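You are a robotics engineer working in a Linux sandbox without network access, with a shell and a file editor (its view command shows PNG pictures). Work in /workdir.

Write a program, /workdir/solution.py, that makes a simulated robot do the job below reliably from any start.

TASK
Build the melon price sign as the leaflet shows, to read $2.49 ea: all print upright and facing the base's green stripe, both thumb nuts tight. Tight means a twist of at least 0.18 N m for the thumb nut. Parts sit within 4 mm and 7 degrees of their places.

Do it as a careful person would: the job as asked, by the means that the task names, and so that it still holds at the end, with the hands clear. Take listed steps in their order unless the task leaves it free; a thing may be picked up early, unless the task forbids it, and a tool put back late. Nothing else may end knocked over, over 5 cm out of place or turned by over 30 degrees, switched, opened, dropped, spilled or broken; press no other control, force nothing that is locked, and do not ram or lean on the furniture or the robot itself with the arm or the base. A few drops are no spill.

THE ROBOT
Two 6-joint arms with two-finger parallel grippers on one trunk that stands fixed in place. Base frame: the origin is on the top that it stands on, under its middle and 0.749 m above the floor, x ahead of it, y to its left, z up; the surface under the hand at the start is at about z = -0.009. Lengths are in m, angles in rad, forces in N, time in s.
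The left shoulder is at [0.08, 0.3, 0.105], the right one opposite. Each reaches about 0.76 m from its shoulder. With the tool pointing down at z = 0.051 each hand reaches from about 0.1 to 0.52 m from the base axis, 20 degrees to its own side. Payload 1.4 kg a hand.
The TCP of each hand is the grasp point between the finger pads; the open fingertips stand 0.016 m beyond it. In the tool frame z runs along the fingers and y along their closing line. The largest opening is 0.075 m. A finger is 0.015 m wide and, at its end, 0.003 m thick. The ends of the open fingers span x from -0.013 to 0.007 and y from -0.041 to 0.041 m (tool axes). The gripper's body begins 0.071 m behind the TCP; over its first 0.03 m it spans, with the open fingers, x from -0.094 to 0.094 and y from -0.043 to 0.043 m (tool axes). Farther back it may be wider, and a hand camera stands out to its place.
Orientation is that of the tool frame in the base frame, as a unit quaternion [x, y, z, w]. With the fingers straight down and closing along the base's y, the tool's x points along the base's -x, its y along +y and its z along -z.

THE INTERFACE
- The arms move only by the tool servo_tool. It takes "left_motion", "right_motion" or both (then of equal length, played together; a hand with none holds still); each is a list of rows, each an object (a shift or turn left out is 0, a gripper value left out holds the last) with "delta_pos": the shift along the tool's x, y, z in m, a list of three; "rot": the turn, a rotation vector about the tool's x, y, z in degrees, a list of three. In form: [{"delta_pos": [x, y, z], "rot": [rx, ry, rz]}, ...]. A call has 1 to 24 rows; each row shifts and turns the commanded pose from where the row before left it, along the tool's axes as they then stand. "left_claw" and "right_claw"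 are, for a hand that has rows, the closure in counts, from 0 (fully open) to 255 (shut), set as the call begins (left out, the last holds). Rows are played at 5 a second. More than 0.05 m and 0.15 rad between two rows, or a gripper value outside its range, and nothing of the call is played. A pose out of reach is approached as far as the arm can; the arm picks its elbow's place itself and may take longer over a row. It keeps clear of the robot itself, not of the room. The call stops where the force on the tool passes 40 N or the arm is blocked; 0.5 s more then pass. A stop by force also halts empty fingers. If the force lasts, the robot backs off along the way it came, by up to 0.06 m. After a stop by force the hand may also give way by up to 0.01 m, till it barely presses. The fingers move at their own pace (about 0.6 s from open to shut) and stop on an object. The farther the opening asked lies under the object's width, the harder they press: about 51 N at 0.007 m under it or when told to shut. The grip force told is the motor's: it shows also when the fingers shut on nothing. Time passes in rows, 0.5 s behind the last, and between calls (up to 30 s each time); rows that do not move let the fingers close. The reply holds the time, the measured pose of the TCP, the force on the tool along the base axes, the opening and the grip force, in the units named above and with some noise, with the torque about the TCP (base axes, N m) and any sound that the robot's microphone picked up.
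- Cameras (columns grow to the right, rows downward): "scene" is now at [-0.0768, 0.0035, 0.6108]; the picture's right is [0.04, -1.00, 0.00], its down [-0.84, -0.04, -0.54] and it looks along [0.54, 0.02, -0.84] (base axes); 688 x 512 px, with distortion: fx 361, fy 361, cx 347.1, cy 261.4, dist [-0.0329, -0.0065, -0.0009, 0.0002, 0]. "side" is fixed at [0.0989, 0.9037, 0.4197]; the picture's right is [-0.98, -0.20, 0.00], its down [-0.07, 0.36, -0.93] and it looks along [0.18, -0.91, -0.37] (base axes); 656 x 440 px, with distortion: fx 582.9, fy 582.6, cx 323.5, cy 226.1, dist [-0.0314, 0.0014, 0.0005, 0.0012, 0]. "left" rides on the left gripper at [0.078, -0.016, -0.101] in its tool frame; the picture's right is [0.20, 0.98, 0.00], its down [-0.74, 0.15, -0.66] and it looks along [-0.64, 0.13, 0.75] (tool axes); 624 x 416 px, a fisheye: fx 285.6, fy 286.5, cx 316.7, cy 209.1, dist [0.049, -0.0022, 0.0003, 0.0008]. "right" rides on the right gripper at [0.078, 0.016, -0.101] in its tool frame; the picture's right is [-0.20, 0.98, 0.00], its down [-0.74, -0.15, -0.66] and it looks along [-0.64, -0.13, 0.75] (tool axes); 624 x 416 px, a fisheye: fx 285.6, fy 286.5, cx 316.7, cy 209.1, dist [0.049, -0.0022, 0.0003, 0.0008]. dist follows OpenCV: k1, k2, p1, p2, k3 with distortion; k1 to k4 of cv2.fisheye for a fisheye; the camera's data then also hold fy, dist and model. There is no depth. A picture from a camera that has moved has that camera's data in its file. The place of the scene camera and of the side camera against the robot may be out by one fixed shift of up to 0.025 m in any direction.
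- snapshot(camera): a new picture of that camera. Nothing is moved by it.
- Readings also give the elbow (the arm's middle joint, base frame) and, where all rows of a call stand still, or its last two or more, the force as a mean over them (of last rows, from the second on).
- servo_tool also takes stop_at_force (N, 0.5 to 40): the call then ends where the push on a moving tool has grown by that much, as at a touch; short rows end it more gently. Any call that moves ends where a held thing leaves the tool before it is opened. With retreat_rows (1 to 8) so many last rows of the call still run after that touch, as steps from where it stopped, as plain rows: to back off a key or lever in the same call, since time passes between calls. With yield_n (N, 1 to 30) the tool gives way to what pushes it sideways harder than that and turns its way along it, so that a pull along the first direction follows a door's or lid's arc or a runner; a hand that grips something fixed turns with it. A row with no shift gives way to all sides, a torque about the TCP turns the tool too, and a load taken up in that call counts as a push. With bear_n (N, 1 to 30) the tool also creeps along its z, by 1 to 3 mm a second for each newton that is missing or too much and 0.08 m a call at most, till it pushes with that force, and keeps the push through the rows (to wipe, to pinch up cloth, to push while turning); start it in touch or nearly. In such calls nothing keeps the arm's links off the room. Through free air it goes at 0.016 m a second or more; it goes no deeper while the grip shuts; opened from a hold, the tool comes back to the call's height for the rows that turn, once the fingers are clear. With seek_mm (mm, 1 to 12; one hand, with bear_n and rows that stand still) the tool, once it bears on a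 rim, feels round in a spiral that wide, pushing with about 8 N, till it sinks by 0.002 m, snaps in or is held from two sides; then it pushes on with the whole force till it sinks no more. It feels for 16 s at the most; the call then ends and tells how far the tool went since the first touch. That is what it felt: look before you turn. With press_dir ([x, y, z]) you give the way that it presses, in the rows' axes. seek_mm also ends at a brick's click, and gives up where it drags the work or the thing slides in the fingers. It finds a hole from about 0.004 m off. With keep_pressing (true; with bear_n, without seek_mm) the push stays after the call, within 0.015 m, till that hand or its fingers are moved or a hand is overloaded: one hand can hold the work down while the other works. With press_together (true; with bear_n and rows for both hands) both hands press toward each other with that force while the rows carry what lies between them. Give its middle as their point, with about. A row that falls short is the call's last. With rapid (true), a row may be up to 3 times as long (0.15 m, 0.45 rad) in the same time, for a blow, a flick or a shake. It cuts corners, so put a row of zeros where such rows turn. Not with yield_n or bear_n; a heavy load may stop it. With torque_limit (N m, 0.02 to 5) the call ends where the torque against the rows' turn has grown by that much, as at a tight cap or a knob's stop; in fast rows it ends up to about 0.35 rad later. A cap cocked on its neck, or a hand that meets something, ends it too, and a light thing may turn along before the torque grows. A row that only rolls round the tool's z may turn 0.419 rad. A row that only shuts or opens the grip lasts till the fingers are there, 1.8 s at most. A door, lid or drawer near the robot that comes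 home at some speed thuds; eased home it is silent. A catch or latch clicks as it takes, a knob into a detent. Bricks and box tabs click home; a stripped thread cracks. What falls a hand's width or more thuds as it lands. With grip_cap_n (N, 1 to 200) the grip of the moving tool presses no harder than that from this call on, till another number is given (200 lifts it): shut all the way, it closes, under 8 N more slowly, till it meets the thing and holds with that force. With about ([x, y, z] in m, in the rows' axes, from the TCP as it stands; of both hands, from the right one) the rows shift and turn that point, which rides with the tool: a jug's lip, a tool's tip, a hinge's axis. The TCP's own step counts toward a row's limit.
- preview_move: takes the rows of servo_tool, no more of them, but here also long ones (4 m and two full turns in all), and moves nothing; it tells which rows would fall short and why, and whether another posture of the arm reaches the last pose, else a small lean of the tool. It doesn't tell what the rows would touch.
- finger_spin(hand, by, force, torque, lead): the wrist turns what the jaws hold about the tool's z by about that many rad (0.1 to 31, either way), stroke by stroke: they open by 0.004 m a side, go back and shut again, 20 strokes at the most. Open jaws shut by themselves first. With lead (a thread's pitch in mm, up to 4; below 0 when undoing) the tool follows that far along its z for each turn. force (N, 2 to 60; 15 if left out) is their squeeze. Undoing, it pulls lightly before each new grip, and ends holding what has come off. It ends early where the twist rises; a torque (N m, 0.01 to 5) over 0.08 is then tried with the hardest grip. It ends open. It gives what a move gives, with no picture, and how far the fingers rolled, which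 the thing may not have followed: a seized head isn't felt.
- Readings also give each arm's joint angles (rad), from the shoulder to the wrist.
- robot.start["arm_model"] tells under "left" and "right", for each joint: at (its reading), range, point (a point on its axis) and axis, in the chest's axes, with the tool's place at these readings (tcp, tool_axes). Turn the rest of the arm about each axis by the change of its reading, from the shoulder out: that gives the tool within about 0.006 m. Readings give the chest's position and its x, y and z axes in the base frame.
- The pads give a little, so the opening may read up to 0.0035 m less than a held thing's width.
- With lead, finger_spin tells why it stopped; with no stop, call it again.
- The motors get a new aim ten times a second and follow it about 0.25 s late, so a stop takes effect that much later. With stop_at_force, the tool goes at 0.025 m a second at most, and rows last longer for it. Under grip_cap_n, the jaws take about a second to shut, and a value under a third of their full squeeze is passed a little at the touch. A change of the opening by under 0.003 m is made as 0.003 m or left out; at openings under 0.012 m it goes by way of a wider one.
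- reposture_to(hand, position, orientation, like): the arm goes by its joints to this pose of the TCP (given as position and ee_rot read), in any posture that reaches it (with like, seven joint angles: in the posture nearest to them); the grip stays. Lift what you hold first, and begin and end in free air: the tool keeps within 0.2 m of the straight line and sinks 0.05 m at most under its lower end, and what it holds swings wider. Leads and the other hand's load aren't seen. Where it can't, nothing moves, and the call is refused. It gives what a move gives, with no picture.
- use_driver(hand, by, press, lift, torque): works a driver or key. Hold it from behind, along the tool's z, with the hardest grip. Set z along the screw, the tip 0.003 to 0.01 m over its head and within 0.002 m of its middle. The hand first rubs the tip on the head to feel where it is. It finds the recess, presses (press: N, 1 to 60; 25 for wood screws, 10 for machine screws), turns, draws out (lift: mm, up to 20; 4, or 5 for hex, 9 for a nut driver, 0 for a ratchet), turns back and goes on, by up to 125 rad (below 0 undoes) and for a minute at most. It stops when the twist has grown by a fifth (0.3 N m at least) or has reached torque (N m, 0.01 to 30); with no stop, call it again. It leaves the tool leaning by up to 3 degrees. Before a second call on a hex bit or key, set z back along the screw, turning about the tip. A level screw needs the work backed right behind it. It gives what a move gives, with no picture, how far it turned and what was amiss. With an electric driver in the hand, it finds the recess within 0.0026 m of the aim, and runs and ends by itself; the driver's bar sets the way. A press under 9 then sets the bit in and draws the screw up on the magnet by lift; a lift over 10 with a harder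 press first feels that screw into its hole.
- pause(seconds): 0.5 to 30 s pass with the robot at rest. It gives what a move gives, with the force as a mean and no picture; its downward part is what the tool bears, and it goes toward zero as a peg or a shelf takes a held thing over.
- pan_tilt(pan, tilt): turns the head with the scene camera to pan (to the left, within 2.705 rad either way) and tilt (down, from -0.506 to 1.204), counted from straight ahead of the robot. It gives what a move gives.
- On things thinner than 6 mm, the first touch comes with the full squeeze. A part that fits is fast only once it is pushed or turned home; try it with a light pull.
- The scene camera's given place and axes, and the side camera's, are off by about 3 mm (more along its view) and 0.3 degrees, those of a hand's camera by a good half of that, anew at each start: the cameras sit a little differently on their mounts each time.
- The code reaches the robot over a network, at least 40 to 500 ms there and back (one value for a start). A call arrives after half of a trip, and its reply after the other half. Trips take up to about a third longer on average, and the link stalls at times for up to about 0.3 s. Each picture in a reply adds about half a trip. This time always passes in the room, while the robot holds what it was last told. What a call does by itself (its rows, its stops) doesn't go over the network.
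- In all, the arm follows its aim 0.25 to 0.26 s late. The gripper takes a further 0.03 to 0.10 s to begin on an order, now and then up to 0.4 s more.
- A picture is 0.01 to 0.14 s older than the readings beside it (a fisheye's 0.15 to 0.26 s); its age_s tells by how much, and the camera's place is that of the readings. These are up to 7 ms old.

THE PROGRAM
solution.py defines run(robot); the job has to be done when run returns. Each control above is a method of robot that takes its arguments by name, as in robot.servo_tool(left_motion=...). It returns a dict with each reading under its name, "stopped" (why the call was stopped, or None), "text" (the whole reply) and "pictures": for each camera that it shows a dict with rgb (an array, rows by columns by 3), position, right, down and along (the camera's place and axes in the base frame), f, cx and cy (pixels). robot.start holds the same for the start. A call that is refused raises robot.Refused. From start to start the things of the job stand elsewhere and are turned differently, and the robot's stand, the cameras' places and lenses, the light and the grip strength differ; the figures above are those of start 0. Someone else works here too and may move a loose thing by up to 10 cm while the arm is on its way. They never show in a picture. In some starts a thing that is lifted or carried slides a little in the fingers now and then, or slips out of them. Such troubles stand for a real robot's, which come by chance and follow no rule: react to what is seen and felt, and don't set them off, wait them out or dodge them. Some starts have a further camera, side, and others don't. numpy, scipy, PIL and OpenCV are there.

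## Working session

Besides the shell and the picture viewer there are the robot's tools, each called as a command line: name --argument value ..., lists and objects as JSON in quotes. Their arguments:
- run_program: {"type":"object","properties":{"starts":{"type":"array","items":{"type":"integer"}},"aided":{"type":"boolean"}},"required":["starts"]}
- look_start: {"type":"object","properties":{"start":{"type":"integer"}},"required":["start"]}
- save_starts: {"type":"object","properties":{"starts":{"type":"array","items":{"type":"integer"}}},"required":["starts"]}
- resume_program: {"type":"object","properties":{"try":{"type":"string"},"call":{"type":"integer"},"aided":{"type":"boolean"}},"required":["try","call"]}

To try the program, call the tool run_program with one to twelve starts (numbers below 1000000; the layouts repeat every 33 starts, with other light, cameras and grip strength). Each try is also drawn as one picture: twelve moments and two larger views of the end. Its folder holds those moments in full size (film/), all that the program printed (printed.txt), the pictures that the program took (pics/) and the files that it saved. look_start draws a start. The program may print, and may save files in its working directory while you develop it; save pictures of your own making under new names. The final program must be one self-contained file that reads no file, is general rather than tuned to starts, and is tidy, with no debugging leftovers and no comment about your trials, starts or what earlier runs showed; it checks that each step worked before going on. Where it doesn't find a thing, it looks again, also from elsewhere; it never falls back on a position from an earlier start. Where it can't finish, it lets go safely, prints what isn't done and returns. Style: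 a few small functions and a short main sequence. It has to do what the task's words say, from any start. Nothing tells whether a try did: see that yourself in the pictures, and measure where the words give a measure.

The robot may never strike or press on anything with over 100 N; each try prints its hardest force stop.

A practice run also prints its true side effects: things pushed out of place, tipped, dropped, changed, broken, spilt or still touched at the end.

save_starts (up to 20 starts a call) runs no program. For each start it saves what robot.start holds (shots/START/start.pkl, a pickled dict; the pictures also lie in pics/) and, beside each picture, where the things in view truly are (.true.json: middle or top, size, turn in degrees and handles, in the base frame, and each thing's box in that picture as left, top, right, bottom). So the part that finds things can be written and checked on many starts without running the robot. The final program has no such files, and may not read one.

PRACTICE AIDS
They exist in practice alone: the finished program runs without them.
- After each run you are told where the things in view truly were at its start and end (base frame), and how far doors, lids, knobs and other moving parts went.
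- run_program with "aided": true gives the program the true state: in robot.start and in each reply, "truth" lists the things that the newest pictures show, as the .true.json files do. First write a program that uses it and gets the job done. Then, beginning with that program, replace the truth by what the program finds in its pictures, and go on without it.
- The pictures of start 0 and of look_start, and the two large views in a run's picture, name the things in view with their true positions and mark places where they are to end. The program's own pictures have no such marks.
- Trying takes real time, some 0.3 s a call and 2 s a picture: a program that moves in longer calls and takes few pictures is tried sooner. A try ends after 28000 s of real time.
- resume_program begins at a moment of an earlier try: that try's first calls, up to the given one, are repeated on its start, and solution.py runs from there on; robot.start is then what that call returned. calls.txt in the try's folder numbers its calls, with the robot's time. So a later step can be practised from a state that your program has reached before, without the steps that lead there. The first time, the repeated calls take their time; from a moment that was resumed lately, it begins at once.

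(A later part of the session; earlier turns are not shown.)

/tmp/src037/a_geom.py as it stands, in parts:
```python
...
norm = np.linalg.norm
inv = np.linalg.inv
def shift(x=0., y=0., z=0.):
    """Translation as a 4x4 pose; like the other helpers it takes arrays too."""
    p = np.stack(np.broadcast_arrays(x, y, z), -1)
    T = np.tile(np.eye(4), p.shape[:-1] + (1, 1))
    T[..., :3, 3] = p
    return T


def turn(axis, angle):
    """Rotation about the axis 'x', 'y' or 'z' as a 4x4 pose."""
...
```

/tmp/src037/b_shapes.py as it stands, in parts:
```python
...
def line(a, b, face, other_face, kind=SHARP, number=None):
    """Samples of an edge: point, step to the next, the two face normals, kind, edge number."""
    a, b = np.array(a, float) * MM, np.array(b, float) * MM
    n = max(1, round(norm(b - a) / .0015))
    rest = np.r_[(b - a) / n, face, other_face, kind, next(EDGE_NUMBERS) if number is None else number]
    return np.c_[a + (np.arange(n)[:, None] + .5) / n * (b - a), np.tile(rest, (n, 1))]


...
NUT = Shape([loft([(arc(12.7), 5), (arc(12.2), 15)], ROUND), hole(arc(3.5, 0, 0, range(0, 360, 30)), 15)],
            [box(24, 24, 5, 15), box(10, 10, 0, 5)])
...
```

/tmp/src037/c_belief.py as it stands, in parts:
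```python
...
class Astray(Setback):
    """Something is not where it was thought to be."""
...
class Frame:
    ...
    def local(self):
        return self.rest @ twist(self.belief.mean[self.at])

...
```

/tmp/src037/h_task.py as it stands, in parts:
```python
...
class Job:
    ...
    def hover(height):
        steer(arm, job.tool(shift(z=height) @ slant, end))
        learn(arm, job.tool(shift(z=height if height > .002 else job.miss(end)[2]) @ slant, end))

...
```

```bash
cd /workdir; wc -l src/*.py; cat src/h_task.py
```

```text
   120 src/a_geom.py
   157 src/b_shapes.py
   300 src/c_belief.py
   334 src/d_vision.py
   181 src/e_motion.py
   208 src/f_plan.py
   405 src/g_find.py
   637 src/h_task.py
  2342 total


# ---------------------------------------------------------------- taking and handing over

def approach(arm, part, grasp, opening):
    """Goes to the part and closes in on it by sight, until it is between the open fingers."""
    open_to(arm, opening)
    near, halfway, _, far = way_out(arm, part.pose() @ grasp)
    travel(arm, arm.joints(part.pose() @ grasp @ far))
    for stop, tolerance in ((far, .002), (halfway, .002), (near, .002), (np.eye(4), .001)):
        if look(arm, part).lacks(part, .2 if arm.other().held() else .4):
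            raise Astray(f'the {part.name} is not where it was')
        settle(arm, lambda: part.pose() @ grasp @ stop, tolerance)


def close_on(arm, part, width):
    arm.grip(0, wait=4)
    note('GRIP', arm.opening * 1000)
    if not max(.001, width - .006) < arm.opening < width + .002:
        let_go(arm, width)
        raise Astray(f'the {part.name} is not between the fingers')


def take_hold(arm, part, grasp, width, lean=np.eye(4)):
    approach(arm, part, grasp @ lean, min(width + SPARE, .075))
    close_on(arm, part, width)
    slip = untwist(inv(arm.pose()) @ part.pose() @ grasp) * [1, 0, 1, 0, 1, 0]
    part.attach(arm, twist(slip) @ inv(grasp), doubt(.5, .7, grasp))
    part.loosen(part.slide(1, 1.5))


def deepened(arm, job, grasp, width):
    """A grasp close to the ground, lowered until the fingertips touch down or would be in the way at the seat."""
    pose = job.part.pose()
    grasps = inv(pose) @ shift(z=-np.arange(0, .006, .0005)) @ pose @ grasp
    touching = Room(arm, [job.part]).clearance(arm.joints(pose @ grasps @ job.lean), width) < -.0003
    cost = handling_cost(arm, job.part, job.way(job.turn, job.tip), grasps, np.full(len(grasps), width))
    return grasps[np.argmax(touching | (cost > cost[0] + 5)) * touching.any()]


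def pick(arm, job, grasp, width):
    part = job.part
    job.picks.append((arm, grasp @ job.lean))
    make_way(arm.other(), [arm.joints(part.pose() @ grasp @ job.lean @ STANDOFF)])
    part.homes = [(part.parent, part.local(), 2 * part.play())]
    part.loosen(part.play())
    take_hold(arm, part, deepened(arm, job, grasp, width), width, job.lean)
    for T in (shift(z=.008) @ arm.pose(), above(arm, arm.pose(), .03, .06)):
        steer(arm, T, pace=.15)
    job.picks.clear()
    look(arm, part)


def hold_out(arm, part):
    """Holds the part between the arms with its front toward the other hand's side."""
    places = np.vstack([meeting_places(arm.cell) for _ in range(3)])
    tools, room = places @ inv(part.local()), Room(arm, postures=[])
    cost = strain(room, [(tools, np.full(len(tools), arm.opening))]) + places[:, :3, 1] @ [-1, -2 * SIDE[arm.hand], 2]
    q = arm.joints(tools[np.argsort(cost)[:40]])
    q = q[np.argmax(np.minimum(room.clearance(q, arm.opening, True), .04))]
    make_way(arm.other(), [q])
    travel(arm, q)


def find_in_hand(part):
    """Finds anew, with both cameras, how a held part sits between the fingers."""
    arm = part.parent
    hold_out(arm, part)
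    photos = close_ups(arm.cell, (arm.pose() @ PAD)[:3, 3]) + [Photo(arm)]
    pivots = PAD @ turn('y', np.linspace(-.9, .9, 13)) @ inv(PAD)
    slips = [pivot @ part.rest @ shift(z=z) for z in (0, -.008, .008, -.016) for pivot in pivots]
    choose(photos, part, [(arm, T, part.slide(5, 4)) for T in [part.local(), *slips]], detail=.25, least=.4)


def hand_over(arm, part, grasp, width):
    """The arm takes the part out of the other hand."""
    giver, places = arm.other(), np.vstack([meeting_places(arm.cell) for _ in range(3)])
    hold, openings = places @ inv(part.local()), np.full(len(places), width + SPARE)
    cost = strain(Room(arm, [part], []), [(places @ grasp, openings), (places @ grasp @ STANDOFF, openings)])
    cost += strain(Room(giver, postures=[]), [(hold, openings), (hold @ STANDOFF, openings)])
    places, hold, cost = (a[np.isfinite(cost)] for a in (places, hold, cost))
    if not len(places):
        raise Setback(f'no place to hand over the {part.name}')
    gap = np.minimum(Room(giver, postures=[]).clearance(giver.joints(hold), giver.opening, True),
                     Room(arm, [part], []).clearance(arm.joints(places @ grasp @ STANDOFF), width + SPARE))
    cost += (np.maximum(.05 - gap, 0) / .015) ** 2 + .3 * norm(giver.joints(hold) - giver.q, axis=1)
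    meeting = giver.joints(hold[np.argmin(cost)])
    make_way(arm, [meeting])
    travel(giver, meeting)
    look(giver, part)
    take_hold(arm, part, grasp, width)
    let_go(giver, giver.opening)
    look(arm, part)


def let_go(arm, width):
    arm.grip(width + SPARE, wait=3)
    steer(arm, arm.pose() @ way_out(arm, arm.pose())[-1])


def put_down(arm):
    """Sets the held part on a free patch of the table, if possible where both arms reach it; upright if it stands well."""
    cell, part, room = arm.cell, arm.held(), Room(arm, postures=[])
    x, y, yaw = cell.random.uniform([.14, -.5, -PI], [.5, .5, PI], (3000, 3)).T
    spots = cell.table.pose() @ shift(x, y) @ turn('z', yaw)
    if part.shape not in (NUT, BAR):
        spots = spots @ shift(z=max(apply(part.local(), part.shape.points)[:, 2].max(), .016)) @ DOWN @ part.local()
    tools, openings = spots @ inv(part.local()), np.full(len(spots), arm.opening + SPARE)
    cost = strain(room, [(shift(z=z) @ tools, openings) for z in (.004, LIFT)])
    room.poses, room.halves = room.poses[1:], room.halves[1:]
    space = room.gaps(apply(spots, part.shape.points), 0).min(1)
    cost += np.where(space > .015, .3 / np.clip(space, .015, .1), np.inf)
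    cost += sum(40 * np.maximum(np.hypot(x - .06, y - .3 * s) - .42, 0) for s in SIDE.values())
    if not np.isfinite(cost.min()):
        raise Setback(f'no room to put down the {part.name}')
    spot, tool = spots[np.argmin(cost)], tools[np.argmin(cost)]
    make_way(arm.other(), [arm.joints(tool)])
    travel(arm, arm.joints(shift(z=LIFT) @ tool))
    settle(arm, lambda: shift(z=.006) @ tool, .002)
    steer(arm, shift(z=-.003) @ tool, pace=.1)
    part.attach(cell.table, inv(cell.table.pose()) @ spot, doubt([3, 3, 0], [0, 0, 2]))
    let_go(arm, arm.opening)
    look(arm)


def choose_twin(cell, job):
    """Of two like parts that are still to be had, lets the job take the handier one."""
    def cost():
        try:
            return job.cost if plan(cell, job)[-1] is not cell.table else 100
        except Setback:
            return np.inf

    def swap():
        a.__dict__, b.__dict__ = b.__dict__, a.__dict__
        a.name, b.name = b.name, a.name

    a, b = job.part, cell.things[job.part.name.replace(' 1', ' 2')]
    if a is not b and a.parent not in cell.arms:
        before = cost()
        swap()
        if cost() > before:
            swap()


def fetch(cell, job):
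    """Gets the part into the hand that can seat it."""
    for _ in range(8):
        if job.part.unread and job.part.parent in cell.arms:
            hold_out(job.part.parent, job.part)
            find_front(cell, job.part)
            continue
        (arm, *grip), *rest = plan(cell, job)
        if job.part.parent is not arm:
            pick(arm, job, *grip)
        elif not rest:
            return arm
        elif rest[0] is cell.table:
            job.relays += 1
            put_down(arm)
        else:
            hand_over(arm.other(), job.part, *rest[0][1:])
    raise Setback(f'no hand can seat the {job.part.name}')


# ---------------------------------------------------------------- seating

THREAD = .005
TIPS = (.22, -.22, .12, -.12, 0)
SLANTS = (.052, -.052)


class Job:
    """A part and its way in: marks are where its two ends enter, as (thing, x, z); depth is how far it then sinks.

    It comes down from the height rise, keeping aside along x from the part next to it, at one of the turns
    about its upright axis, and leaning sideways by one of the tips."""

    def __init__(self, part, marks, half, depth, rise=.02, aside=0., turns=(0,), tips=(0,)):
        self.part, self.marks, self.half, self.depth = part, marks, half, depth
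        self.rise, self.aside, self.manners = rise, aside, list(itertools.product(turns, tips))
        self.turn, self.tip, self.lean, self.anchor, self.long = 0, 0, LEANS[0], None, half > .1
        self.cameras, self.chain, self.picks, self.tried, self.relays, self.unseen = [], [], [], [], 0, 0

    def mouth(self, end=0):
        """The frame where the end -1 or 1 of the part, or its middle, enters."""
        frames = [host.pose() @ shift(x, 0, z) for host, x, z in self.marks]
        a, b = (T[:3, 3] for T in frames)
        y = np.cross(frames[0][:3, 2] + frames[1][:3, 2], b - a)
        axes = np.transpose([b - a, y, np.cross(b - a, y)])
        T = shift(*(a + b + end * (b - a)) / 2)
        T[:3, :3] = axes / norm(axes, axis=0)
        return T

    def seat(self):
        return self.mouth() @ shift(z=-self.depth)

    def place(self):
        """The part's seat as (host, pose on it, doubt)."""
        host = self.marks[0][0].root() if self.long else self.marks[0][0]
        local = inv(host.pose()) @ self.seat()
        return host, shift(z=local[2, 3]) if self.long else local, self.part.play()

    def seated(self):
        return self.part.parent is self.place()[0] and all(norm(self.miss(end) + self.depth * UP) < .0045 for end in (-1, 1))

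    def way(self, angle, tip):
        """Poses that the hand has to take the part through; less is asked of a grasp that is already made."""
        held, corner = self.part.parent in self.part.cell.arms, np.sign(tip) * self.half
        swings = [turn('z', a) @ shift(z=z) for a in (-.6, .6) for z in (-THREAD, 0)] * (self.part.shape is NUT and not held)
        tipped = [shift(corner, 0, self.depth + z) @ turn('y', tip) @ shift(-corner)
                  for z in ((-.004, .006) if held else (-.006, .009)) if tip]
        lifted = shift(self.aside, 0, self.depth + np.array([.006 if held else .009, self.rise]))
        return self.seat() @ np.array([shift(z=.002 * held), *swings, *tipped, *lifted]) @ turn('z', angle)

    def reluctance(self, arm, grasps, angle, tip):
        """Cost of tipping the part less than is best or away from the camera, and of doing again what has not worked."""
        blind = tip * self.long * (turn('z', angle) @ grasps @ arm.camera.local())[:, 0, 3] < 0
        return 40 * (self.manners[0][1] - abs(tip)) + 2 * blind + 5 * self.tried.count((arm, tip))

    def foot(self, end=0):
        return turn('z', -self.turn) @ shift(end * self.half)

    def miss(self, end=0):
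        """Where that end of the part is against its mouth."""
        return (inv(self.mouth(end)) @ self.part.pose() @ self.foot(end))[:3, 3]

    def tool(self, offset, end=0):
        """The tool pose that holds that end at an offset from its mouth."""
        return self.mouth(end) @ offset @ inv(self.part.local() @ self.foot(end))


def watch(job, sought=None):
    """Looks at the part and its seat, both of which may have given a little."""
    arm = job.cameras[0]
    if arm.held():
        job.part.loosen(job.part.slide(.2, .3))
    shake(arm.cell)
    guide(job)
    photos = [look(camera, sought) for camera in job.cameras]
    guide(job)
    note('   ..', job.miss(-1) * 1000, job.miss(1) * 1000, arm.cell.last[arm.hand + '_contact_force'])
    job.unseen = max(0, job.unseen + (1 if seen_share(photos, job.part) < .55 else -1))
    return photos


def guide(job):
    """Takes in that an end which has entered is held in line by its slot."""
    for end, (host, _, _) in zip((-1, 1), job.marks):
        point, (_, normal, _, origin) = (job.part.pose() @ job.foot(end))[:3, 3], host.pose()[:3].T
        offset = normal @ (point - origin)
        if job.miss(end)[2] < -.004 and abs(offset) < .004:
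            host.belief.impose(normal @ (point_sway(job.part, point) - point_sway(host, point)), offset, .0007)


def shake(cell):
    """The parts of the sign may have rocked in their seats, or come back to rest."""
    for part in cell.load_of(cell.things['base'])[1:]:
        cell.belief.blur(part.at, .8 * part.play(), keep=.6)


def miss_sway(job):
    """How the part's two ends shift against their mouths with the uncertain numbers, weighted by what matters most."""
    rows = []
    for end, (host, _, _) in zip((-1, 1), job.marks):
        point = job.mouth(end)[:3, 3]
        rows.append((job.mouth()[:3, :3] * [.7, 1, .5]).T @ (point_sway(job.part, point) - point_sway(host, point)))
    return np.vstack(rows)


def call_watcher(arm, job):
    """Brings the other camera to watch the part go in."""
    postures = [arm.joints(job.tool(shift(z=z)) @ back) for z in (.006, -job.depth) for back in (np.eye(4), STANDOFF)]
    things = [job.part] + arm.cell.load_of(arm.cell.things['base'])
    if take_view(arm.other(), things, job.mouth()[:3, 3], miss_sway(job), postures + [arm.q]):
        job.cameras.append(arm.other())


def held_up(arm, job, offset, end=0):
    """How far an end of the part stays over the offset, apart from what the arm trails by while it feels no push."""
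    trail = np.clip(arm.pose()[2, 3] - job.tool(offset, end)[2, 3], 0, .006) * (arm.push < 3.5)
    return job.miss(end)[2] - offset[2, 3] - trail


def enter(arm, job, end, slant):
    """Lines an end of the part up over its mouth and lowers it; tells whether it went in."""
    def hover(height):
        steer(arm, job.tool(shift(z=height) @ slant, end))
        learn(arm, job.tool(shift(z=height if height > .002 else job.miss(end)[2]) @ slant, end))

    def astray():
        misses = np.array([job.miss(e) - slant[:3, 3] for e in ([end] if end else [-1, 1])])
        return np.abs(misses * [.4 if end else 1, 1, 0]).max()

    def check():
        watch(job)
        if astray() > .0045 or norm((job.mouth() - job.anchor)[:2, 3]) > .007:
            raise Astray(f'the {job.part.name} drags on its seat')

    for _ in range(4):
        for _ in range(3):
            hover(.003)
            if astray() < .0006:
                break
        check()
        if job.unseen > 5:
            raise Astray(f'the {job.part.name} has shifted in the hand')
        if job.miss(end)[2] > .01:
            raise Setback(f'the {job.part.name} is caught on the way to its seat')
        if astray() < .0008:
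            break
    height = min(job.miss(end)[2], .003)
    while job.miss(end)[2] > -min(.003, 1.2 * job.half * abs(job.tip) or 1):
        if held_up(arm, job, shift(z=height) @ slant, end) > (.004 if end else .007):
            return False
        height -= .002
        note('down', height * 1000)
        hover(height)
        check()
    return True


def push_home(arm, job):
    """Pushes the part down to its seat, rocking it where it sticks."""
    angle = min(.04, .0015 / job.half)
    for rock in [np.eye(4)] + [turn(axis, s * a) for axis, a in zip('zyx', (angle, angle, .04)) for s in (1, -1)]:
        height = job.miss()[2]
        while held_up(arm, job, shift(z=height) @ rock) < .007 and job.miss()[2] > -job.depth - .002:
            height = min(height, job.miss()[2]) - (.012 if height > .02 - job.depth else .004)
            steer(arm, job.tool(shift(z=height) @ rock), pace=.15)
            note('push', height * 1000, job.miss() * 1000)
            if job.long:
                watch(job)
        steer(arm, shift(z=-.001) @ arm.pose())
        watch(job)
        if job.miss()[2] < .003 - job.depth:
            break
    if not all(-.008 - job.depth < job.miss(end)[2] < -.55 * job.depth for end in (-1, 1)):
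        raise Setback(f'the {job.part.name} sticks')


def release(arm, job):
    """Lets go of the part in its seat and checks by its edges and its colour that it stays there."""
    part, short = job.part, job.miss()[2] > .003 - job.depth
    part.attach(*job.place())
    part.loosen(doubt([0, 0, 5 * short], 0))
    job.turn = 0
    let_go(arm, arm.opening)
    found, expected = np.sum([tally(photo, part) for photo in watch(job)], 0)
    if (found + 1 < expected * [.45, .3 * (part.shape is not POST)]).any():
        lose(arm.cell, job)
        raise Astray(f'the {part.name} did not stay in its place')
    if not job.seated():
        raise Setback(f'the {part.name} is not fully down')
    note('SITS', job.miss(-1) * 1000, job.miss(1) * 1000)


def bring(arm, job):
    """Carries the part over its seat, where both cameras see it."""
    def overhead():
        return above(arm, job.tool(shift(job.aside)), .01, job.rise)

    make_way(arm.other(), [arm.joints(job.tool(shift(z=z))) for z in (0, job.rise)])
    travel(arm, arm.joints(overhead()))
    job.cameras, job.unseen = [arm], 0
    if watch(job, job.part)[0].lacks(arm.cell.things['base']):
        raise Astray('the base is not where it was')
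    call_watcher(arm, job)
    watch(job, job.part)
    job.anchor = job.mouth()
    settle(arm, overhead, .002)


def put_in(arm, job, ends, slants):
    """Lowers the part and lets these ends enter one after the other, each at its slant."""
    steer(arm, job.tool(shift(job.aside, 0, .009) @ slants[0], ends[0]), pace=.2)
    watch(job)
    for end, slant in zip(ends, slants):
        note('STEP', end)
        if not any(enter(arm, job, end, slant) for _ in range(4)):
            raise Setback(f'the {job.part.name} does not go in')


def press_corner(arm, job, end, angle):
    """Keeps the corner that is in against the end of its slot while the part takes this slant."""
    tool = job.tool(shift(.0015 * end, 0, -.007) @ turn('y', angle), end)
    arm.bias = arm.bias * ((arm.joints(tool) - arm.q) * np.sign(arm.bias) > -.004)
    steer(arm, tool, pace=.15)
    watch(job)


def tip_in(arm, job):
    """Puts a topper's tab in corner first, slides it to the end of the slot and rights it."""
    end, angles = np.sign(job.tip), np.linspace(job.tip, 0, 4)
    for angle, next_angle in zip(angles, angles[1:]):
        if job.miss(end)[2] > -.001:
            job.tip = angle
            put_in(arm, job, [end], [shift(-.003 * end) @ turn('y', angle)])
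            press_corner(arm, job, end, angle)
        press_corner(arm, job, end, next_angle)


def straighten(arm, job):
    """Draws the frame upright by the held topper; within its play it stays as it was pushed."""
    for drawn in range(5):
        base = arm.cell.things['base'].pose()
        lean = (inv(base) @ job.mouth())[1, 3]
        note('LEAN', lean * 1000)
        if abs(lean) < (.0014 if drawn else .002):
            break
        tool = shift(*-lean * base[:3, 1]) @ arm.pose()
        steer(arm, shift(z=-.003) @ tool, pace=.15)
        learn(arm, tool)
        watch(job)
    if drawn:
        settle(arm, lambda: job.tool(shift(z=-job.depth)), .0013)


def seat(arm, job):
    bring(arm, job)
    job.tried.append((arm, job.tip))
    if job.long:
        ends = np.sign(job.tip) * np.array([1, -1])
        put_in(arm, job, ends, shift(-.002 * ends * (job.part.shape is not BAR)) @ turn('y', job.tip))
    elif job.tip:
        tip_in(arm, job)
    else:
        put_in(arm, job, [0], [np.eye(4)])
    push_home(arm, job)
    if job.part.shape in (MELON, STAR):
        straighten(arm, job)
    release(arm, job)


# ---------------------------------------------------------------- tightening

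NUT_RANGE = (.154, .161)
STROKE_STEP = .12
TIGHT = .36


def longest_stroke(cell, nut):
    """The arm, the grasp and the angles about the stud for the longest clockwise stroke."""
    angles, strokes = np.arange(PI, -2 * PI, -STROKE_STEP), []
    for arm, tilt in itertools.product(cell.arms, np.radians(range(15, 41, 5))):
        grasp, room = shift(z=.013 + .0025 * tilt) @ turn('y', -tilt) @ DOWN @ inv(PAD), Room(arm, [nut], [])
        tools = [nut.pose() @ shift(z=z - nut.local()[2, 3]) @ turn('z', angles) @ grasp for z in NUT_RANGE]
        cost = strain(room, [(T, np.full(len(T), .04)) for T in tools])
        for good, stretch in itertools.groupby(range(len(angles)), lambda k: cost[k] < 5):
            stretch = list(stretch)
            if good and len(stretch) > 4:
                strokes.append((min(len(stretch), 20) - 12 * tilt, arm, grasp, angles[stretch][:22]))
    if not strokes:
        raise Setback(f'no hand can turn the {nut.name}')
    return max(strokes, key=first)[1:]


def swing(arm, nut, grasp, angles, **options):
    q = arm.joints(nut.pose() @ turn('z', angles) @ grasp)
    return arm.drive(q[1:] + lead(arm, q[:-1], q[1:]), **options)


def swung(arm, nut, grasp, angles):
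    """How many of the angles of a stroke the hand has passed."""
    return np.argmin(norm(arm.joints(nut.pose() @ turn('z', angles) @ grasp) - arm.q, axis=1))


def pull_tight(arm, nut, grasp, angles):
    """Turns on in small steps until the twist has been high enough twice running; tells whether it was."""
    twists = [0]
    for angle in np.arange(angles[swung(arm, nut, grasp, angles)], angles[-1], -.03):
        swing(arm, nut, shift(z=-.002) @ grasp, np.array([angle + .03, angle]))
        twists.append(arm.torque)
        if min(twists[-2:]) > TIGHT:
            break
    note('twists', 100 * np.array(twists))
    return min(twists[-2:]) > TIGHT


def tighten(cell, job):
    """Runs the nut down its stud stroke by stroke, until it holds the full twist right from a fresh grip."""
    nut, snug = job.part, False
    arm, grasp, angles = longest_stroke(cell, nut)
    note('STROKES', arm.hand, np.degrees(np.ptp(angles)), np.degrees(np.arccos(-grasp[2, 2])))
    make_way(arm.other(), arm.joints(nut.pose() @ turn('z', angles[::3]) @ grasp))
    job.cameras, start = [arm], turn('z', angles[0]) @ grasp
    approach(arm, nut, turn('z', angles[len(angles) // 2]) @ grasp, .04)
    for _ in range(80):
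        swing(arm, nut, grasp, angles[max(swung(arm, nut, grasp, angles), 1)::-1])
        watch(job)
        settle(arm, lambda: nut.pose() @ start, .0015, 2)
        close_on(arm, nut, NUT.size[0])
        resists = snug or not swing(arm, nut, shift(z=-.001) @ grasp, angles, torque_limit=.2)
        pulled = resists and pull_tight(arm, nut, grasp, angles)
        turned = swung(arm, nut, grasp, angles) * STROKE_STEP
        tight, snug, sunk = snug and pulled and turned < .4, arm.torque > .2, turned / (2 * PI) * MM
        note('STROKE', turned, nut.local()[2, 3] * 1000, arm.torque, cell.last[arm.hand + '_contact_force'])
        nut.attach(nut.parent, shift(STUD * MM, 0, np.clip(nut.local()[2, 3] - sunk, *NUT_RANGE)), doubt(.3, [.3, .3, 0]))
        arm.grip(.04)
        if tight:
            let_go(arm, NUT.size[0])
            if job.miss()[2] > -job.depth - THREAD / 2:
                raise Setback(f'the {nut.name} binds before it is down')
            return
    raise Setback(f'the {nut.name} does not get tight')


# ---------------------------------------------------------------- the job

def jobs_of(things):
    base, bar, posts = things['base'], things['cross bar'], [things['post 1'], things['post 2']]

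    def into(name, host, x, half, depth, **options):
        marks = [(host, x + end * half, host.shape.size[2]) for end in (-1, 1)]
        return Job(things[name], marks, abs(half), depth, **options)

    jobs = [into(f'tile {sign}', base, .041 * (i - 2), .018, .012, rise=.07, aside=.007)
            for i, sign in enumerate(['$', '2.', '4', '9', 'ea'])]
    jobs += [into(f'post {i}', base, -.116 * s, .012 * s, .019, rise=.07, aside=-.009) for i, s in ((1, 1), (2, -1))]
    jobs += [Job(things[name], [(post, .0057, .143) for post in posts], .1103, depth, rise=.03, tips=SLANTS)
             for name, depth in (('origin strip', .0665), ('name panel', .049))]
    jobs += [Job(bar, [(post, STUD * MM, .167) for post in posts], .119, .024, turns=(0, PI), tips=SLANTS)]
    jobs += [Job(things[f'nut {i + 1}'], [(post, STUD * MM + x, .167) for x in (-MM, MM)], MM, .0075,
                 turns=np.radians(range(0, 360, 30))) for i, post in enumerate(posts)]
    toppers = [into(name, bar, x, .012, .009, tips=TIPS) for name, x in (('melon topper', -.045), ('star topper', .045))]
    foot = min((arm.foot for arm in base.cell.arms), key=lambda T: norm(T[:3, 3] - things['star topper'].middle()))
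    return jobs + sorted(toppers, key=lambda job: job.marks[0][1] * (inv(base.pose()) @ foot)[0, 3])


def lose(cell, job):
    """Gives up the part's place; it may be back where it came from, in its seat or anywhere on the table."""
    job.part.homes, job.part.fallen, job.turn = job.part.homes[:1] + [job.place()], True, 0
    job.part.attach(cell.table, AWAY, doubt(0, 0))


def regroup(cell, job):
    """After a setback: feels whether the part is still held, and if so draws it out of its seat."""
    arm = job.part.parent
    if arm in cell.arms:
        arm.grip(0, wait=4)
        if arm.opening < .001:
            return lose(cell, job)
        job.part.loosen(job.part.slide(3, 3))
        look(arm, job.part)
        if norm(job.miss()[:2]) < .025 and job.miss()[2] < .012:
            steer(arm, above(arm, shift(z=-job.miss()[2]) @ arm.pose(), .012, .03), pace=.15)


def fit(cell, job):
    for thing in (cell.things['base'], job.part):
        if len(thing.unread) > 1:
            find_front(cell, thing)
    if not job.seated():
        choose_twin(cell, job)
        seat(fetch(cell, job), job)
    if job.part.shape is NUT:
        tighten(cell, job)


def persist(cell, job):
    """Fits one part, trying again after setbacks; tells whether it went without any."""
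    trouble = None
    for attempt in range(10):
        try:
            if trouble:
                regroup(cell, job)
                park_both(cell)
                job.part.fallen |= isinstance(trouble, Astray) and attempt > 1
                if isinstance(trouble, Astray) or attempt % 3 == 0 or job.part.lost():
                    take_stock(cell, [cell.things['base'], job.part])
                    if job.part.parent in cell.arms:
                        find_in_hand(job.part)
                    elif job.part.fallen and job.part.parent is not cell.table:
                        inspect(cell, [job])
            fit(cell, job)
            return not trouble
        except Setback as setback:
            print(f'{job.part.name}: {setback}')
            note('SETBACK', setback)
            trouble = setback
    raise trouble


def inspect(cell, jobs):
    """Returns the jobs whose parts aren't seen where they were left, and looks for these elsewhere."""
    photos = survey(cell, NARROW_VIEWS + WIDE_VIEWS)
    take_stock(cell, [cell.things['base']], photos)
    for photo in photos:
        with photo:
            photo.match_all()
    note('INSPECT', np.array([100 * seen_share(photos, job.part) for job in jobs]))
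    missing = [job for job in jobs if seen_share(photos, job.part) < .45]
    for job in missing:
        home = job.part.parent, job.part.rest, 2 * job.part.play()
        lose(cell, job)
        job.part.homes.append(home)
        if not search(photos, job.part):
            job.part.attach(*home)
    return missing


def build(cell, jobs):
    """Works the list off. After setbacks and at the end it looks the sign over and fits again what has come out."""
    done = []
    while jobs:
        smooth = persist(cell, jobs[0])
        done.append(jobs.pop(0))
        missing = [] if smooth and jobs else inspect(cell, done)
        for job in missing:
            persist(cell, job)
    if missing:
        jobs += inspect(cell, missing)
    if jobs:
        raise Setback('not seen in place at the end')


def withdraw(arm):
    """Leaves the hand empty and clear of everything."""
    try:
        if arm.held():
            put_down(arm)
        make_way(arm, [arm.other().q])
    except Setback as setback:
        print(f'The {arm.hand} hand stays where it is: {setback}')


def run(robot):
    cell, jobs = Cell(robot), []
    try:
        explore(cell)
        jobs = jobs_of(cell.things)
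        build(cell, jobs)
        print('The sign is built.')
    except (Setback, robot.Refused) as reason:
        print(f'Not done ({reason}):', ', '.join(job.part.name for job in jobs) or 'the whole sign')
    for arm in sorted(cell.arms, key=lambda arm: not arm.held()):
        withdraw(arm)
```

```bash
cd /workdir; cat src/f_plan.py
```

```text
# ---------------------------------------------------------------- choosing grasps

RETREATS = np.array([[side, 0, -back, *lean, 0] for back in (.025, .045, .07, .1) for side in (0, -.035, .035)
                     for lean in ((0, 0), (0, .2), (0, -.2), (0, .4), (0, -.4), (.25, 0), (-.25, 0))])
WAYS_OUT = np.array([[PAD @ twist(share * retreat) @ inv(PAD) for share in (.2, .5, .75, 1)] for retreat in RETREATS])
STANDOFF = shift(z=-.04)
LIFT = .035
SPARE = .018
GRIP_SPOTS = {
    TILE: [(0, 54, 0), (-7, 55, .4), (7, 55, .4), (0, 34, 1), (0, 17, 1)],
    POST: [(0, 125, .2), (0, 95, 0), (0, 60, .2), (0, 25, 1)],
    STRIP: [(x, z, .5 * (x == 0) + (z - 8) / 4) for x in (-45, 0, 45) for z in (8, 11, 15)] + [(-85, 12, 2), (85, 12, 2)],
    PANEL: [(x, z, .5 * (x == 0) + (z > 26)) for x in (-45, 0, 45) for z in (26, 37)] + [(-45, 12, 3), (45, 12, 3)],
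    BAR: [(0, 9, 0), (-50, 9, .8), (50, 9, .8), (-85, 9, 3), (85, 9, 3), (-50, 3, 2), (50, 3, 2)],
    NUT: [(0, 11, 0), (0, 13, .2)],
    MELON: [(0, 28, 0), (0, 35, .3), (0, 20, .3), (-20, 34, 1), (20, 34, 1), (0, 12, 1)],
    STAR: [(0, 40, 0), (-15, 40, .7), (15, 40, .7), (0, 52, .3), (0, 24, .3), (0, 13, 1)]}
EDGE_SPOTS = {TILE: [(0, 20), (0, 48)], STRIP: [(-30, 9), (30, 9)], PANEL: [(-30, 23.5), (30, 23.5)], BAR: [(0, 6)],
              MELON: [(0, 42)], STAR: [(0, 39.5)], POST: [], NUT: []}
LEANS = [PAD @ turn('x', angle) @ shift(z=-min(.01 * abs(angle), .004)) @ inv(PAD)
         for angle in sorted(np.arange(-6, 7) / 10, key=abs)]


def pinches_of(shape):
    """Where the pads may meet on the part, as (frame with y along the closing line, gripped width, cost)."""
    faces = [(np.eye(4), shape.size[1])]
    faces += [(turn('z', PI / 2), shape.size[0])] * (shape is POST)
    faces += [(turn('z', a), shape.size[0]) for a in np.radians(range(20, 180, 20))] * (shape is NUT)
    edges, span = (turn('x', PI / 2), shape.size[2]) if shape.size[0] > .1 else (turn('z', PI / 2), shape.size[0])
    by_faces = [(shift(x * MM, 0, z * MM) @ face, width, cost) for x, z, cost in GRIP_SPOTS[shape] for face, width in faces]
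    return by_faces + [(shift(x * MM, y, z * MM) @ edges, span, 4 + 300 * abs(y))
                       for x, z in EDGE_SPOTS[shape] for y in (-.006, 0, .006)]


def grasps_of(shape):
    """Tool poses in the part's frame, with the gripped width and a cost for each."""
    found = [(pinch @ turn('z', flip) @ turn('y', tilt) @ DOWN @ inv(PAD), width, cost + 6 * (shape is NUT and tilt < -.7))
             for pinch, width, cost in pinches_of(shape) for flip in (0, PI)
             for tilt in np.radians(np.r_[-45:46:5, 52.5:100:7.5, -52.5:-100:-7.5, 120:241:20])]
    poses, widths, costs = map(np.array, zip(*found))
    body = np.vstack([balls for link, balls in arm_balls('left', 0)[:-4] if link == 6])
    outside = np.abs(apply(poses, body[:, :3])[:, :, None] - shape.boxes[:, :3]) - shape.boxes[:, 3:]
    fits = (norm(np.maximum(outside, 0), axis=-1).min(-1) - body[:, 3]).min(-1) > .004
    return poses[fits], widths[fits], costs[fits]


def strain(room, stages):
    """Cost of each grasp from joint limits and clearance over stages (tool poses, openings); inf if it can't be."""
    joints = [room.arm.joints(tools) for tools, _ in stages]
    spare = np.min([room.arm.slack(q) for q in joints], 0)
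    cost = np.where(spare > .025, (np.maximum(.2 - spare, 0) / .1) ** 2, np.inf)
    cost += (np.maximum(np.abs(joints[0][:, 4]) - .8, 0) / .4) ** 2 + (np.maximum(.8 - joints[0][:, 2], 0) / .3) ** 2
    gap = np.full(len(cost), .008)
    for q, (_, openings) in zip(joints, stages):
        for opening in np.unique(openings):
            some = np.isfinite(cost) & (openings == opening) & (gap > .001)
            gap[some] = np.minimum(gap[some], room.clearance(q[some], opening))
    return np.where(gap > .001, cost + ((.008 - gap) / .004) ** 2, np.inf)


def handling_cost(arm, part, way, poses, widths):
    """Cost of each grasp for taking the part along a way of poses, the last of which is a wish only."""
    room, tools = Room(arm, [part], postures=[]), way[0] @ poses
    stages = [(T @ poses, widths) for T in way[:-1]] + [(tools @ T, widths + SPARE) for T in shift(z=[0, -.012])]
    wishes = [(way[-1] @ poses, widths), (tools @ STANDOFF, widths + SPARE)]
    return strain(room, stages) + np.minimum(strain(room, wishes), 6) / 2 + np.arccos(np.clip(-tools[:, 2, 2], -1, 1)) ** 2


def way_out(arm, tool):
    """Stops, in the frame of a tool pose, on a free straight line to where the hand is well clear of everything."""
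    q = arm.joints(tool @ WAYS_OUT)
    gap = Room(arm).clearance(q.reshape(-1, 6), arm.opening).reshape(len(q), -1)
    worth = np.minimum(gap[:, -1], .025) + 4 * np.minimum(gap.min(1), .006) + np.minimum(arm.slack(q).min(1), .03)
    return WAYS_OUT[np.argmax(worth - np.abs(RETREATS) @ [.1, 0, .04, .02, .005, 0])]


def above(arm, T, low, high):
    """The tool pose T raised as far as the arm can within the limits."""
    tools = shift(z=np.linspace(high, low, 8)) @ T
    q = arm.joints(tools[:-1])
    return tools[np.argmax(np.r_[(arm.slack(q) > .02) & (Room(arm).clearance(q, arm.opening) > .002), True])]


def meeting_places(cell):
    """Poses between the arms at which a part might change hands."""
    places = shift(*cell.random.uniform([.24, -.08, .2], [.4, .08, .38], (700, 3)).T)
    places[:, :3, :3] = Rotation.random(700, random_state=1).as_matrix()
    return places


def hand_over_costs(arms, poses, widths, places):
    """Cost of a hand-over between each left and each right grasp, and the joint slack of each at each place."""
    hands, spare = [], []
    for arm, tools, width in zip(arms, poses, widths):
        balls = np.array([np.vstack([b for link, b in arm_balls(arm.hand, w + .004) if link == 6]) for w in width])
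        hands.append((apply(tools, balls[..., :3]), balls[0, :, 3] + .25 * np.maximum(-balls[0, :, 2], 0)))
        q = arm.joints(places @ tools[:, None])
        spare.append(np.minimum(arm.slack(q), np.minimum(1.4 - np.abs(q[..., 4]), q[..., 2] - .5)))
    gap = np.array([ball_gaps(*hands[1], centres, hands[0][1]).min(1) for centres in hands[0][0]])
    chances = (spare[0] > .2).astype(float) @ (spare[1] > .2).T
    cost = 7 + (np.maximum(.02 - gap, 0) / .007) ** 2 + 10 / (chances + 1)
    return np.where((gap > .005) & (chances > 3), cost, np.inf), spare


def crowding(arm, tools, opening):
    """Cost of tool poses that bring the fingers so near an arm's foot plate that the robot may refuse them."""
    fingers = np.vstack([balls for _, balls in arm_balls(arm.hand, opening)[-4:]])
    centres = apply(links(arm.hand, arm.joints(tools))[-1], fingers[:, :3])
    outside = np.maximum(np.abs(np.abs(centres) - [.06, .3, 0]) - [.04, .1, .05], 0)
    return (np.maximum(.016 - (norm(outside, axis=-1) - fingers[:, 3]).min(1), 0) / .002) ** 2


def pick_costs(job, poses, widths):
    """Cost of each grasp for each arm to pick the part up; for an awkward place it chooses a job.lean of the hand."""
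    part, arms, best = job.part, job.part.cell.arms, (np.inf, LEANS[0], np.full((2, len(poses)), np.inf))
    way_up = shift(z=np.array([.003, .022 if part.shape is POST else .015, LIFT])) @ part.pose()
    for lean in LEANS[:1 if isinstance(part.parent, Thing) else None]:
        if 10 * abs(lean[1, 2]) < best[0]:
            costs = np.array([handling_cost(arm, part, way_up, poses @ lean, widths)
                              + crowding(arm, part.pose() @ poses @ lean, widths.min() + SPARE) for arm in arms])
            for arm, failed in job.picks[1:]:
                costs[arms.index(arm)] += 3 * (norm(poses @ lean - failed, axis=(1, 2)) < .4)
            score = np.minimum(np.sort(costs, None)[:4], 100).mean() + 10 * abs(lean[1, 2])
            best = min(best, (score, lean, costs), key=first)
    job.lean = best[1]
    return best[2]


def plan(cell, job):
    """The cheapest chain of (arm, grasp, width) from where the part is to its seat; it also chooses job.turn and job.tip."""
    part, (poses, widths, costs) = job.part, grasps_of(job.part.shape)
    if part.parent in cell.arms:
        poses, widths, costs = np.r_[poses, [inv(part.local())]], np.r_[widths, part.parent.opening], np.r_[costs, 0]
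        begin = np.full((2, len(poses)), np.inf)
        begin[cell.arms.index(part.parent), -1] = 0
    else:
        begin = pick_costs(job, poses, widths) + costs
    finish = [[handling_cost(arm, part, job.way(*manner), poses, widths) + job.reluctance(arm, poses, *manner)
               for manner in job.manners] for arm in cell.arms]
    manners, finish = np.argmin(finish, 1), np.min(finish, 1) + costs
    cost, chain = (begin + finish).min(), [np.unravel_index(np.argmin(begin + finish), begin.shape)]
    for allowance in (7, 18, 20, 24, 30) * (part.shape is not NUT):
        if cost > begin.min() + finish.min() + allowance:
            cost, chain = min((cost, chain), chain_of_hands(cell, (poses, widths, costs), begin, finish, job.chain))
    if part.shape in (NUT, BAR) and cost > begin.min() + finish.min() + 25 * (1 + job.relays):
        side, k = np.unravel_index(np.argmin(begin), begin.shape)
        return [(cell.arms[side], poses[k], widths[k]), cell.table]
    if not np.isfinite(cost):
        raise Setback(f'no grasp for the {part.name}')
    (job.turn, job.tip), job.chain, job.cost = job.manners[manners[chain[-1]]], [k for _, k in chain[1:]], cost
    return [(cell.arms[side], poses[k], widths[k]) for side, k in chain]


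def chain_of_hands(cell, grasps, begin, finish, favourites):
    """Shortest way over hand-overs among some of the grasps; returns its cost and a list of (side, grasp number)."""
    poses, widths, costs = grasps
    chosen = [np.unique([*np.argsort(begin[side])[:60], *np.argsort(finish[side])[:60], *favourites,
                         *np.argsort((1 + costs) * cell.random.random(len(poses)))[:90]]) for side in (0, 1)]
    across = hand_over_costs(cell.arms, [poses[k] for k in chosen], [widths[k] for k in chosen], meeting_places(cell))[0]
    nodes = [(side, k) for side in (0, 1) for k in chosen[side]]
    steps, n = np.full((len(nodes),) * 2, np.inf), len(across)
    steps[:n, n:], steps[n:, :n] = across + costs[chosen[1]] / 2, across.T + costs[chosen[0]] / 2
    last = to_go = np.array([finish[node] for node in nodes])
    for _ in range(3):
        to_go = np.minimum(to_go, (steps + to_go).min(1))
    chain = [np.argmin([begin[node] for node in nodes] + to_go)]
    while to_go[chain[-1]] < last[chain[-1]]:
        chain.append(np.argmin(steps[chain[-1]] + to_go))
    return begin[nodes[chain[0]]] + to_go[chain[0]], [nodes[i] for i in chain]


def viewpoints(arm, focus, postures=None, distances=(.14, .4)):
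    """Readings at which the arm is well clear and its camera has the point in view."""
    random, count = arm.cell.random, 9000
    cameras = np.tile(np.eye(4), (count, 1, 1))
    cameras[:, :3, :3] = Rotation.from_quat(random.normal(size=(count, 4))).as_matrix()
    aside = turn('y', random.uniform(-.6, .6, count)) @ turn('x', random.uniform(-.5, -.1, count))
    q = arm.joints(shift(*focus) @ cameras @ shift(z=-random.uniform(*distances, count)) @ aside @ inv(arm.camera.local()))
    q = q[(arm.slack(q) > .08) & (np.abs(q[:, 4]) < 1.2) & (q[:, 2] > .5) & (links(arm.hand, q)[-1][:, 2, 3] > .06)]
    return q[Room(arm, postures=postures).clearance(q, .075) > .025]


def doubt_after(arm, q, other_q, things, wanted):
    """Variance left in the wanted combinations of numbers after a picture of things, with the arms at these readings."""
    here, arm.q, arm.other().q = (arm.q, arm.other().q), q, other_q
    *_, numbers, _, H = View(arm).edges(things)
    arm.q, arm.other().q = here
    cov = 9 * arm.cell.belief.cov + 1e-7 * np.eye(H.shape[1])
    information = inv(cov) + H.T / (.2 + .06 * np.bincount(numbers)[numbers]) @ H
    return np.trace(wanted @ np.linalg.solve(information, wanted.T))


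def take_view(arm, things, focus, wanted, postures):
    """Moves the empty hand to where its camera tells most about the wanted numbers, clear of the other arm's postures."""
    choices = viewpoints(arm, focus, postures)
    eyes = (arm.frames(choices)[-1] @ arm.camera.local())[:, :3, 3] - focus
    eyes /= norm(eyes, axis=1)[:, None]
    edge_on = (np.abs(eyes @ things[0].pose()[:3, 1]) < .35) & (things[0].shape not in (POST, NUT))
    choices = choices[(eyes[:, 2] > .3) & (~edge_on | (np.sum(~edge_on & (eyes[:, 2] > .3)) < 3))][:60]
    open_to(arm, .075)
    return any(reach(arm, q) for q in sorted(choices, key=lambda q: doubt_after(arm, q, postures[0], things, wanted))[:4])


def point_sway(frame, point):
    """How a point of the room that rides on the frame shifts with the uncertain numbers."""
    return (adjoint(shift(*-point)) @ frame.sway())[:3]
```

```bash
cd /workdir; ./ed <<'E'
@@ h sub
SLANTS = (.052, -.052)
==
SLANTS = (.052, -.052)
NUDGES = (0, 0, 0, .003, -.003, 0, .0055, -.0055)
@@ h sub
        self.cameras, self.chain, self.picks, self.tried, self.relays, self.unseen = [], [], [], [], 0, 0
==
        self.cameras, self.chain, self.picks, self.tried = [], [], [], []
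        self.relays, self.unseen, self.entries = 0, 0, 0
@@ h span
        """Cost of tipping the part less than is best
==
    def miss(self, end=0):
==
        """Cost of tipping the part less than is best, of a poor view of it, and of doing again what has not worked."""
        camera = (turn('z', angle) @ grasps @ arm.camera.local())[:, :3, 3]
        blind = 2 * (tip * self.long * camera[:, 0] < 0) + (self.part.shape is NUT) * np.maximum(.06 - camera[:, 2], 0) / .0013
        return 40 * (self.manners[0][1] - abs(tip)) + blind + 5 * self.tried.count((arm, tip))

    def nudge(self):
        """A held nut's place is least sure along the line of sight, so repeated entries try other spots on that line."""
        if self.part.shape is not NUT or self.part.parent not in self.part.cell.arms or not self.entries:
            return np.eye(4)
        sight = -(inv(self.part.local()) @ self.part.parent.camera.local())[:2, 3]
        return shift(*NUDGES[(self.entries - 1) % len(NUDGES)] * sight / norm(sight))

    def foot(self, end=0):
        return self.nudge() @ turn('z', -self.turn) @ shift(end * self.half)

@@ h sub
    for _ in range(4):
        for _ in range(3):
            hover(.003)
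==
    job.entries += 1
    for _ in range(4):
        for _ in range(3):
            hover(.003)
@@ h sub
    if not all(-.008 - job.depth < job.miss(end)[2] < -.55 * job.depth for end in (-1, 1)):
==
    if job.part.shape is NUT and (norm(job.miss()[:2]) > .0045 or job.miss()[2] < -.011):
        raise Astray(f'the {job.part.name} is beside its stud')
    if not all(-.008 - job.depth < job.miss(end)[2] < -.55 * job.depth for end in (-1, 1)):
@@ h sub
    for attempt in range(10):
==
    for attempt in range(14):
E
sed -n '/def reluctance/,/def tool/p' src/h_task.py; cat dev/nutfit.py; cat mk.sh; nproc
```

```text
    def reluctance(self, arm, grasps, angle, tip):
        """Cost of tipping the part less than is best, of a poor view of it, and of doing again what has not worked."""
        camera = (turn('z', angle) @ grasps @ arm.camera.local())[:, :3, 3]
        blind = 2 * (tip * self.long * camera[:, 0] < 0) + (self.part.shape is NUT) * np.maximum(.06 - camera[:, 2], 0) / .0013
        return 40 * (self.manners[0][1] - abs(tip)) + blind + 5 * self.tried.count((arm, tip))

    def nudge(self):
        """A held nut's place is least sure along the line of sight, so repeated entries try other spots on that line."""
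        if self.part.shape is not NUT or self.part.parent not in self.part.cell.arms or not self.entries:
            return np.eye(4)
        sight = -(inv(self.part.local()) @ self.part.parent.camera.local())[:2, 3]
        return shift(*NUDGES[(self.entries - 1) % len(NUDGES)] * sight / norm(sight))

    def foot(self, end=0):
        return self.nudge() @ turn('z', -self.turn) @ shift(end * self.half)

    def miss(self, end=0):
        """Where that end of the part is against its mouth."""
        return (inv(self.mouth(end)) @ self.part.pose() @ self.foot(end))[:3, 3]

    def tool(self, offset, end=0):
import sys
N=sys.argv[1];sys.argv[1]='[]'
exec(open('/workdir/dev/dry.py').read())
for n,x,y in eval(N):
  for seed in (0,1):
    rng=np.random.default_rng(n+100*seed)
    cell=Cell(Sim(n));cell.read(cell.robot.start);cell.belief.mean+=cell.belief.root()@rng.normal(size=len(cell.belief.mean));from_truth(cell);[a.drive([PARK]) for a in cell.arms]
    jobs=jobs_of(cell.things)
    for job in jobs[:11]: job.part.attach(*job.place())
    job=jobs[11];job.part.rest=shift(x*MM,y*MM);print('\n',n,x,y,end=' ')
    for k in range(4):
        try: fit(cell,job);print('done',end=' ');break
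        except Setback as e: print('(%s: %s)'%(e,'/'.join(f.name for f in traceback.extract_tb(e.__traceback__)[2:])),end=' ');park_both(cell)
cat /workdir/src/*.py /workdir/dev/hooks.py /workdir/dev/$1.py > /workdir/solution.py
2
```

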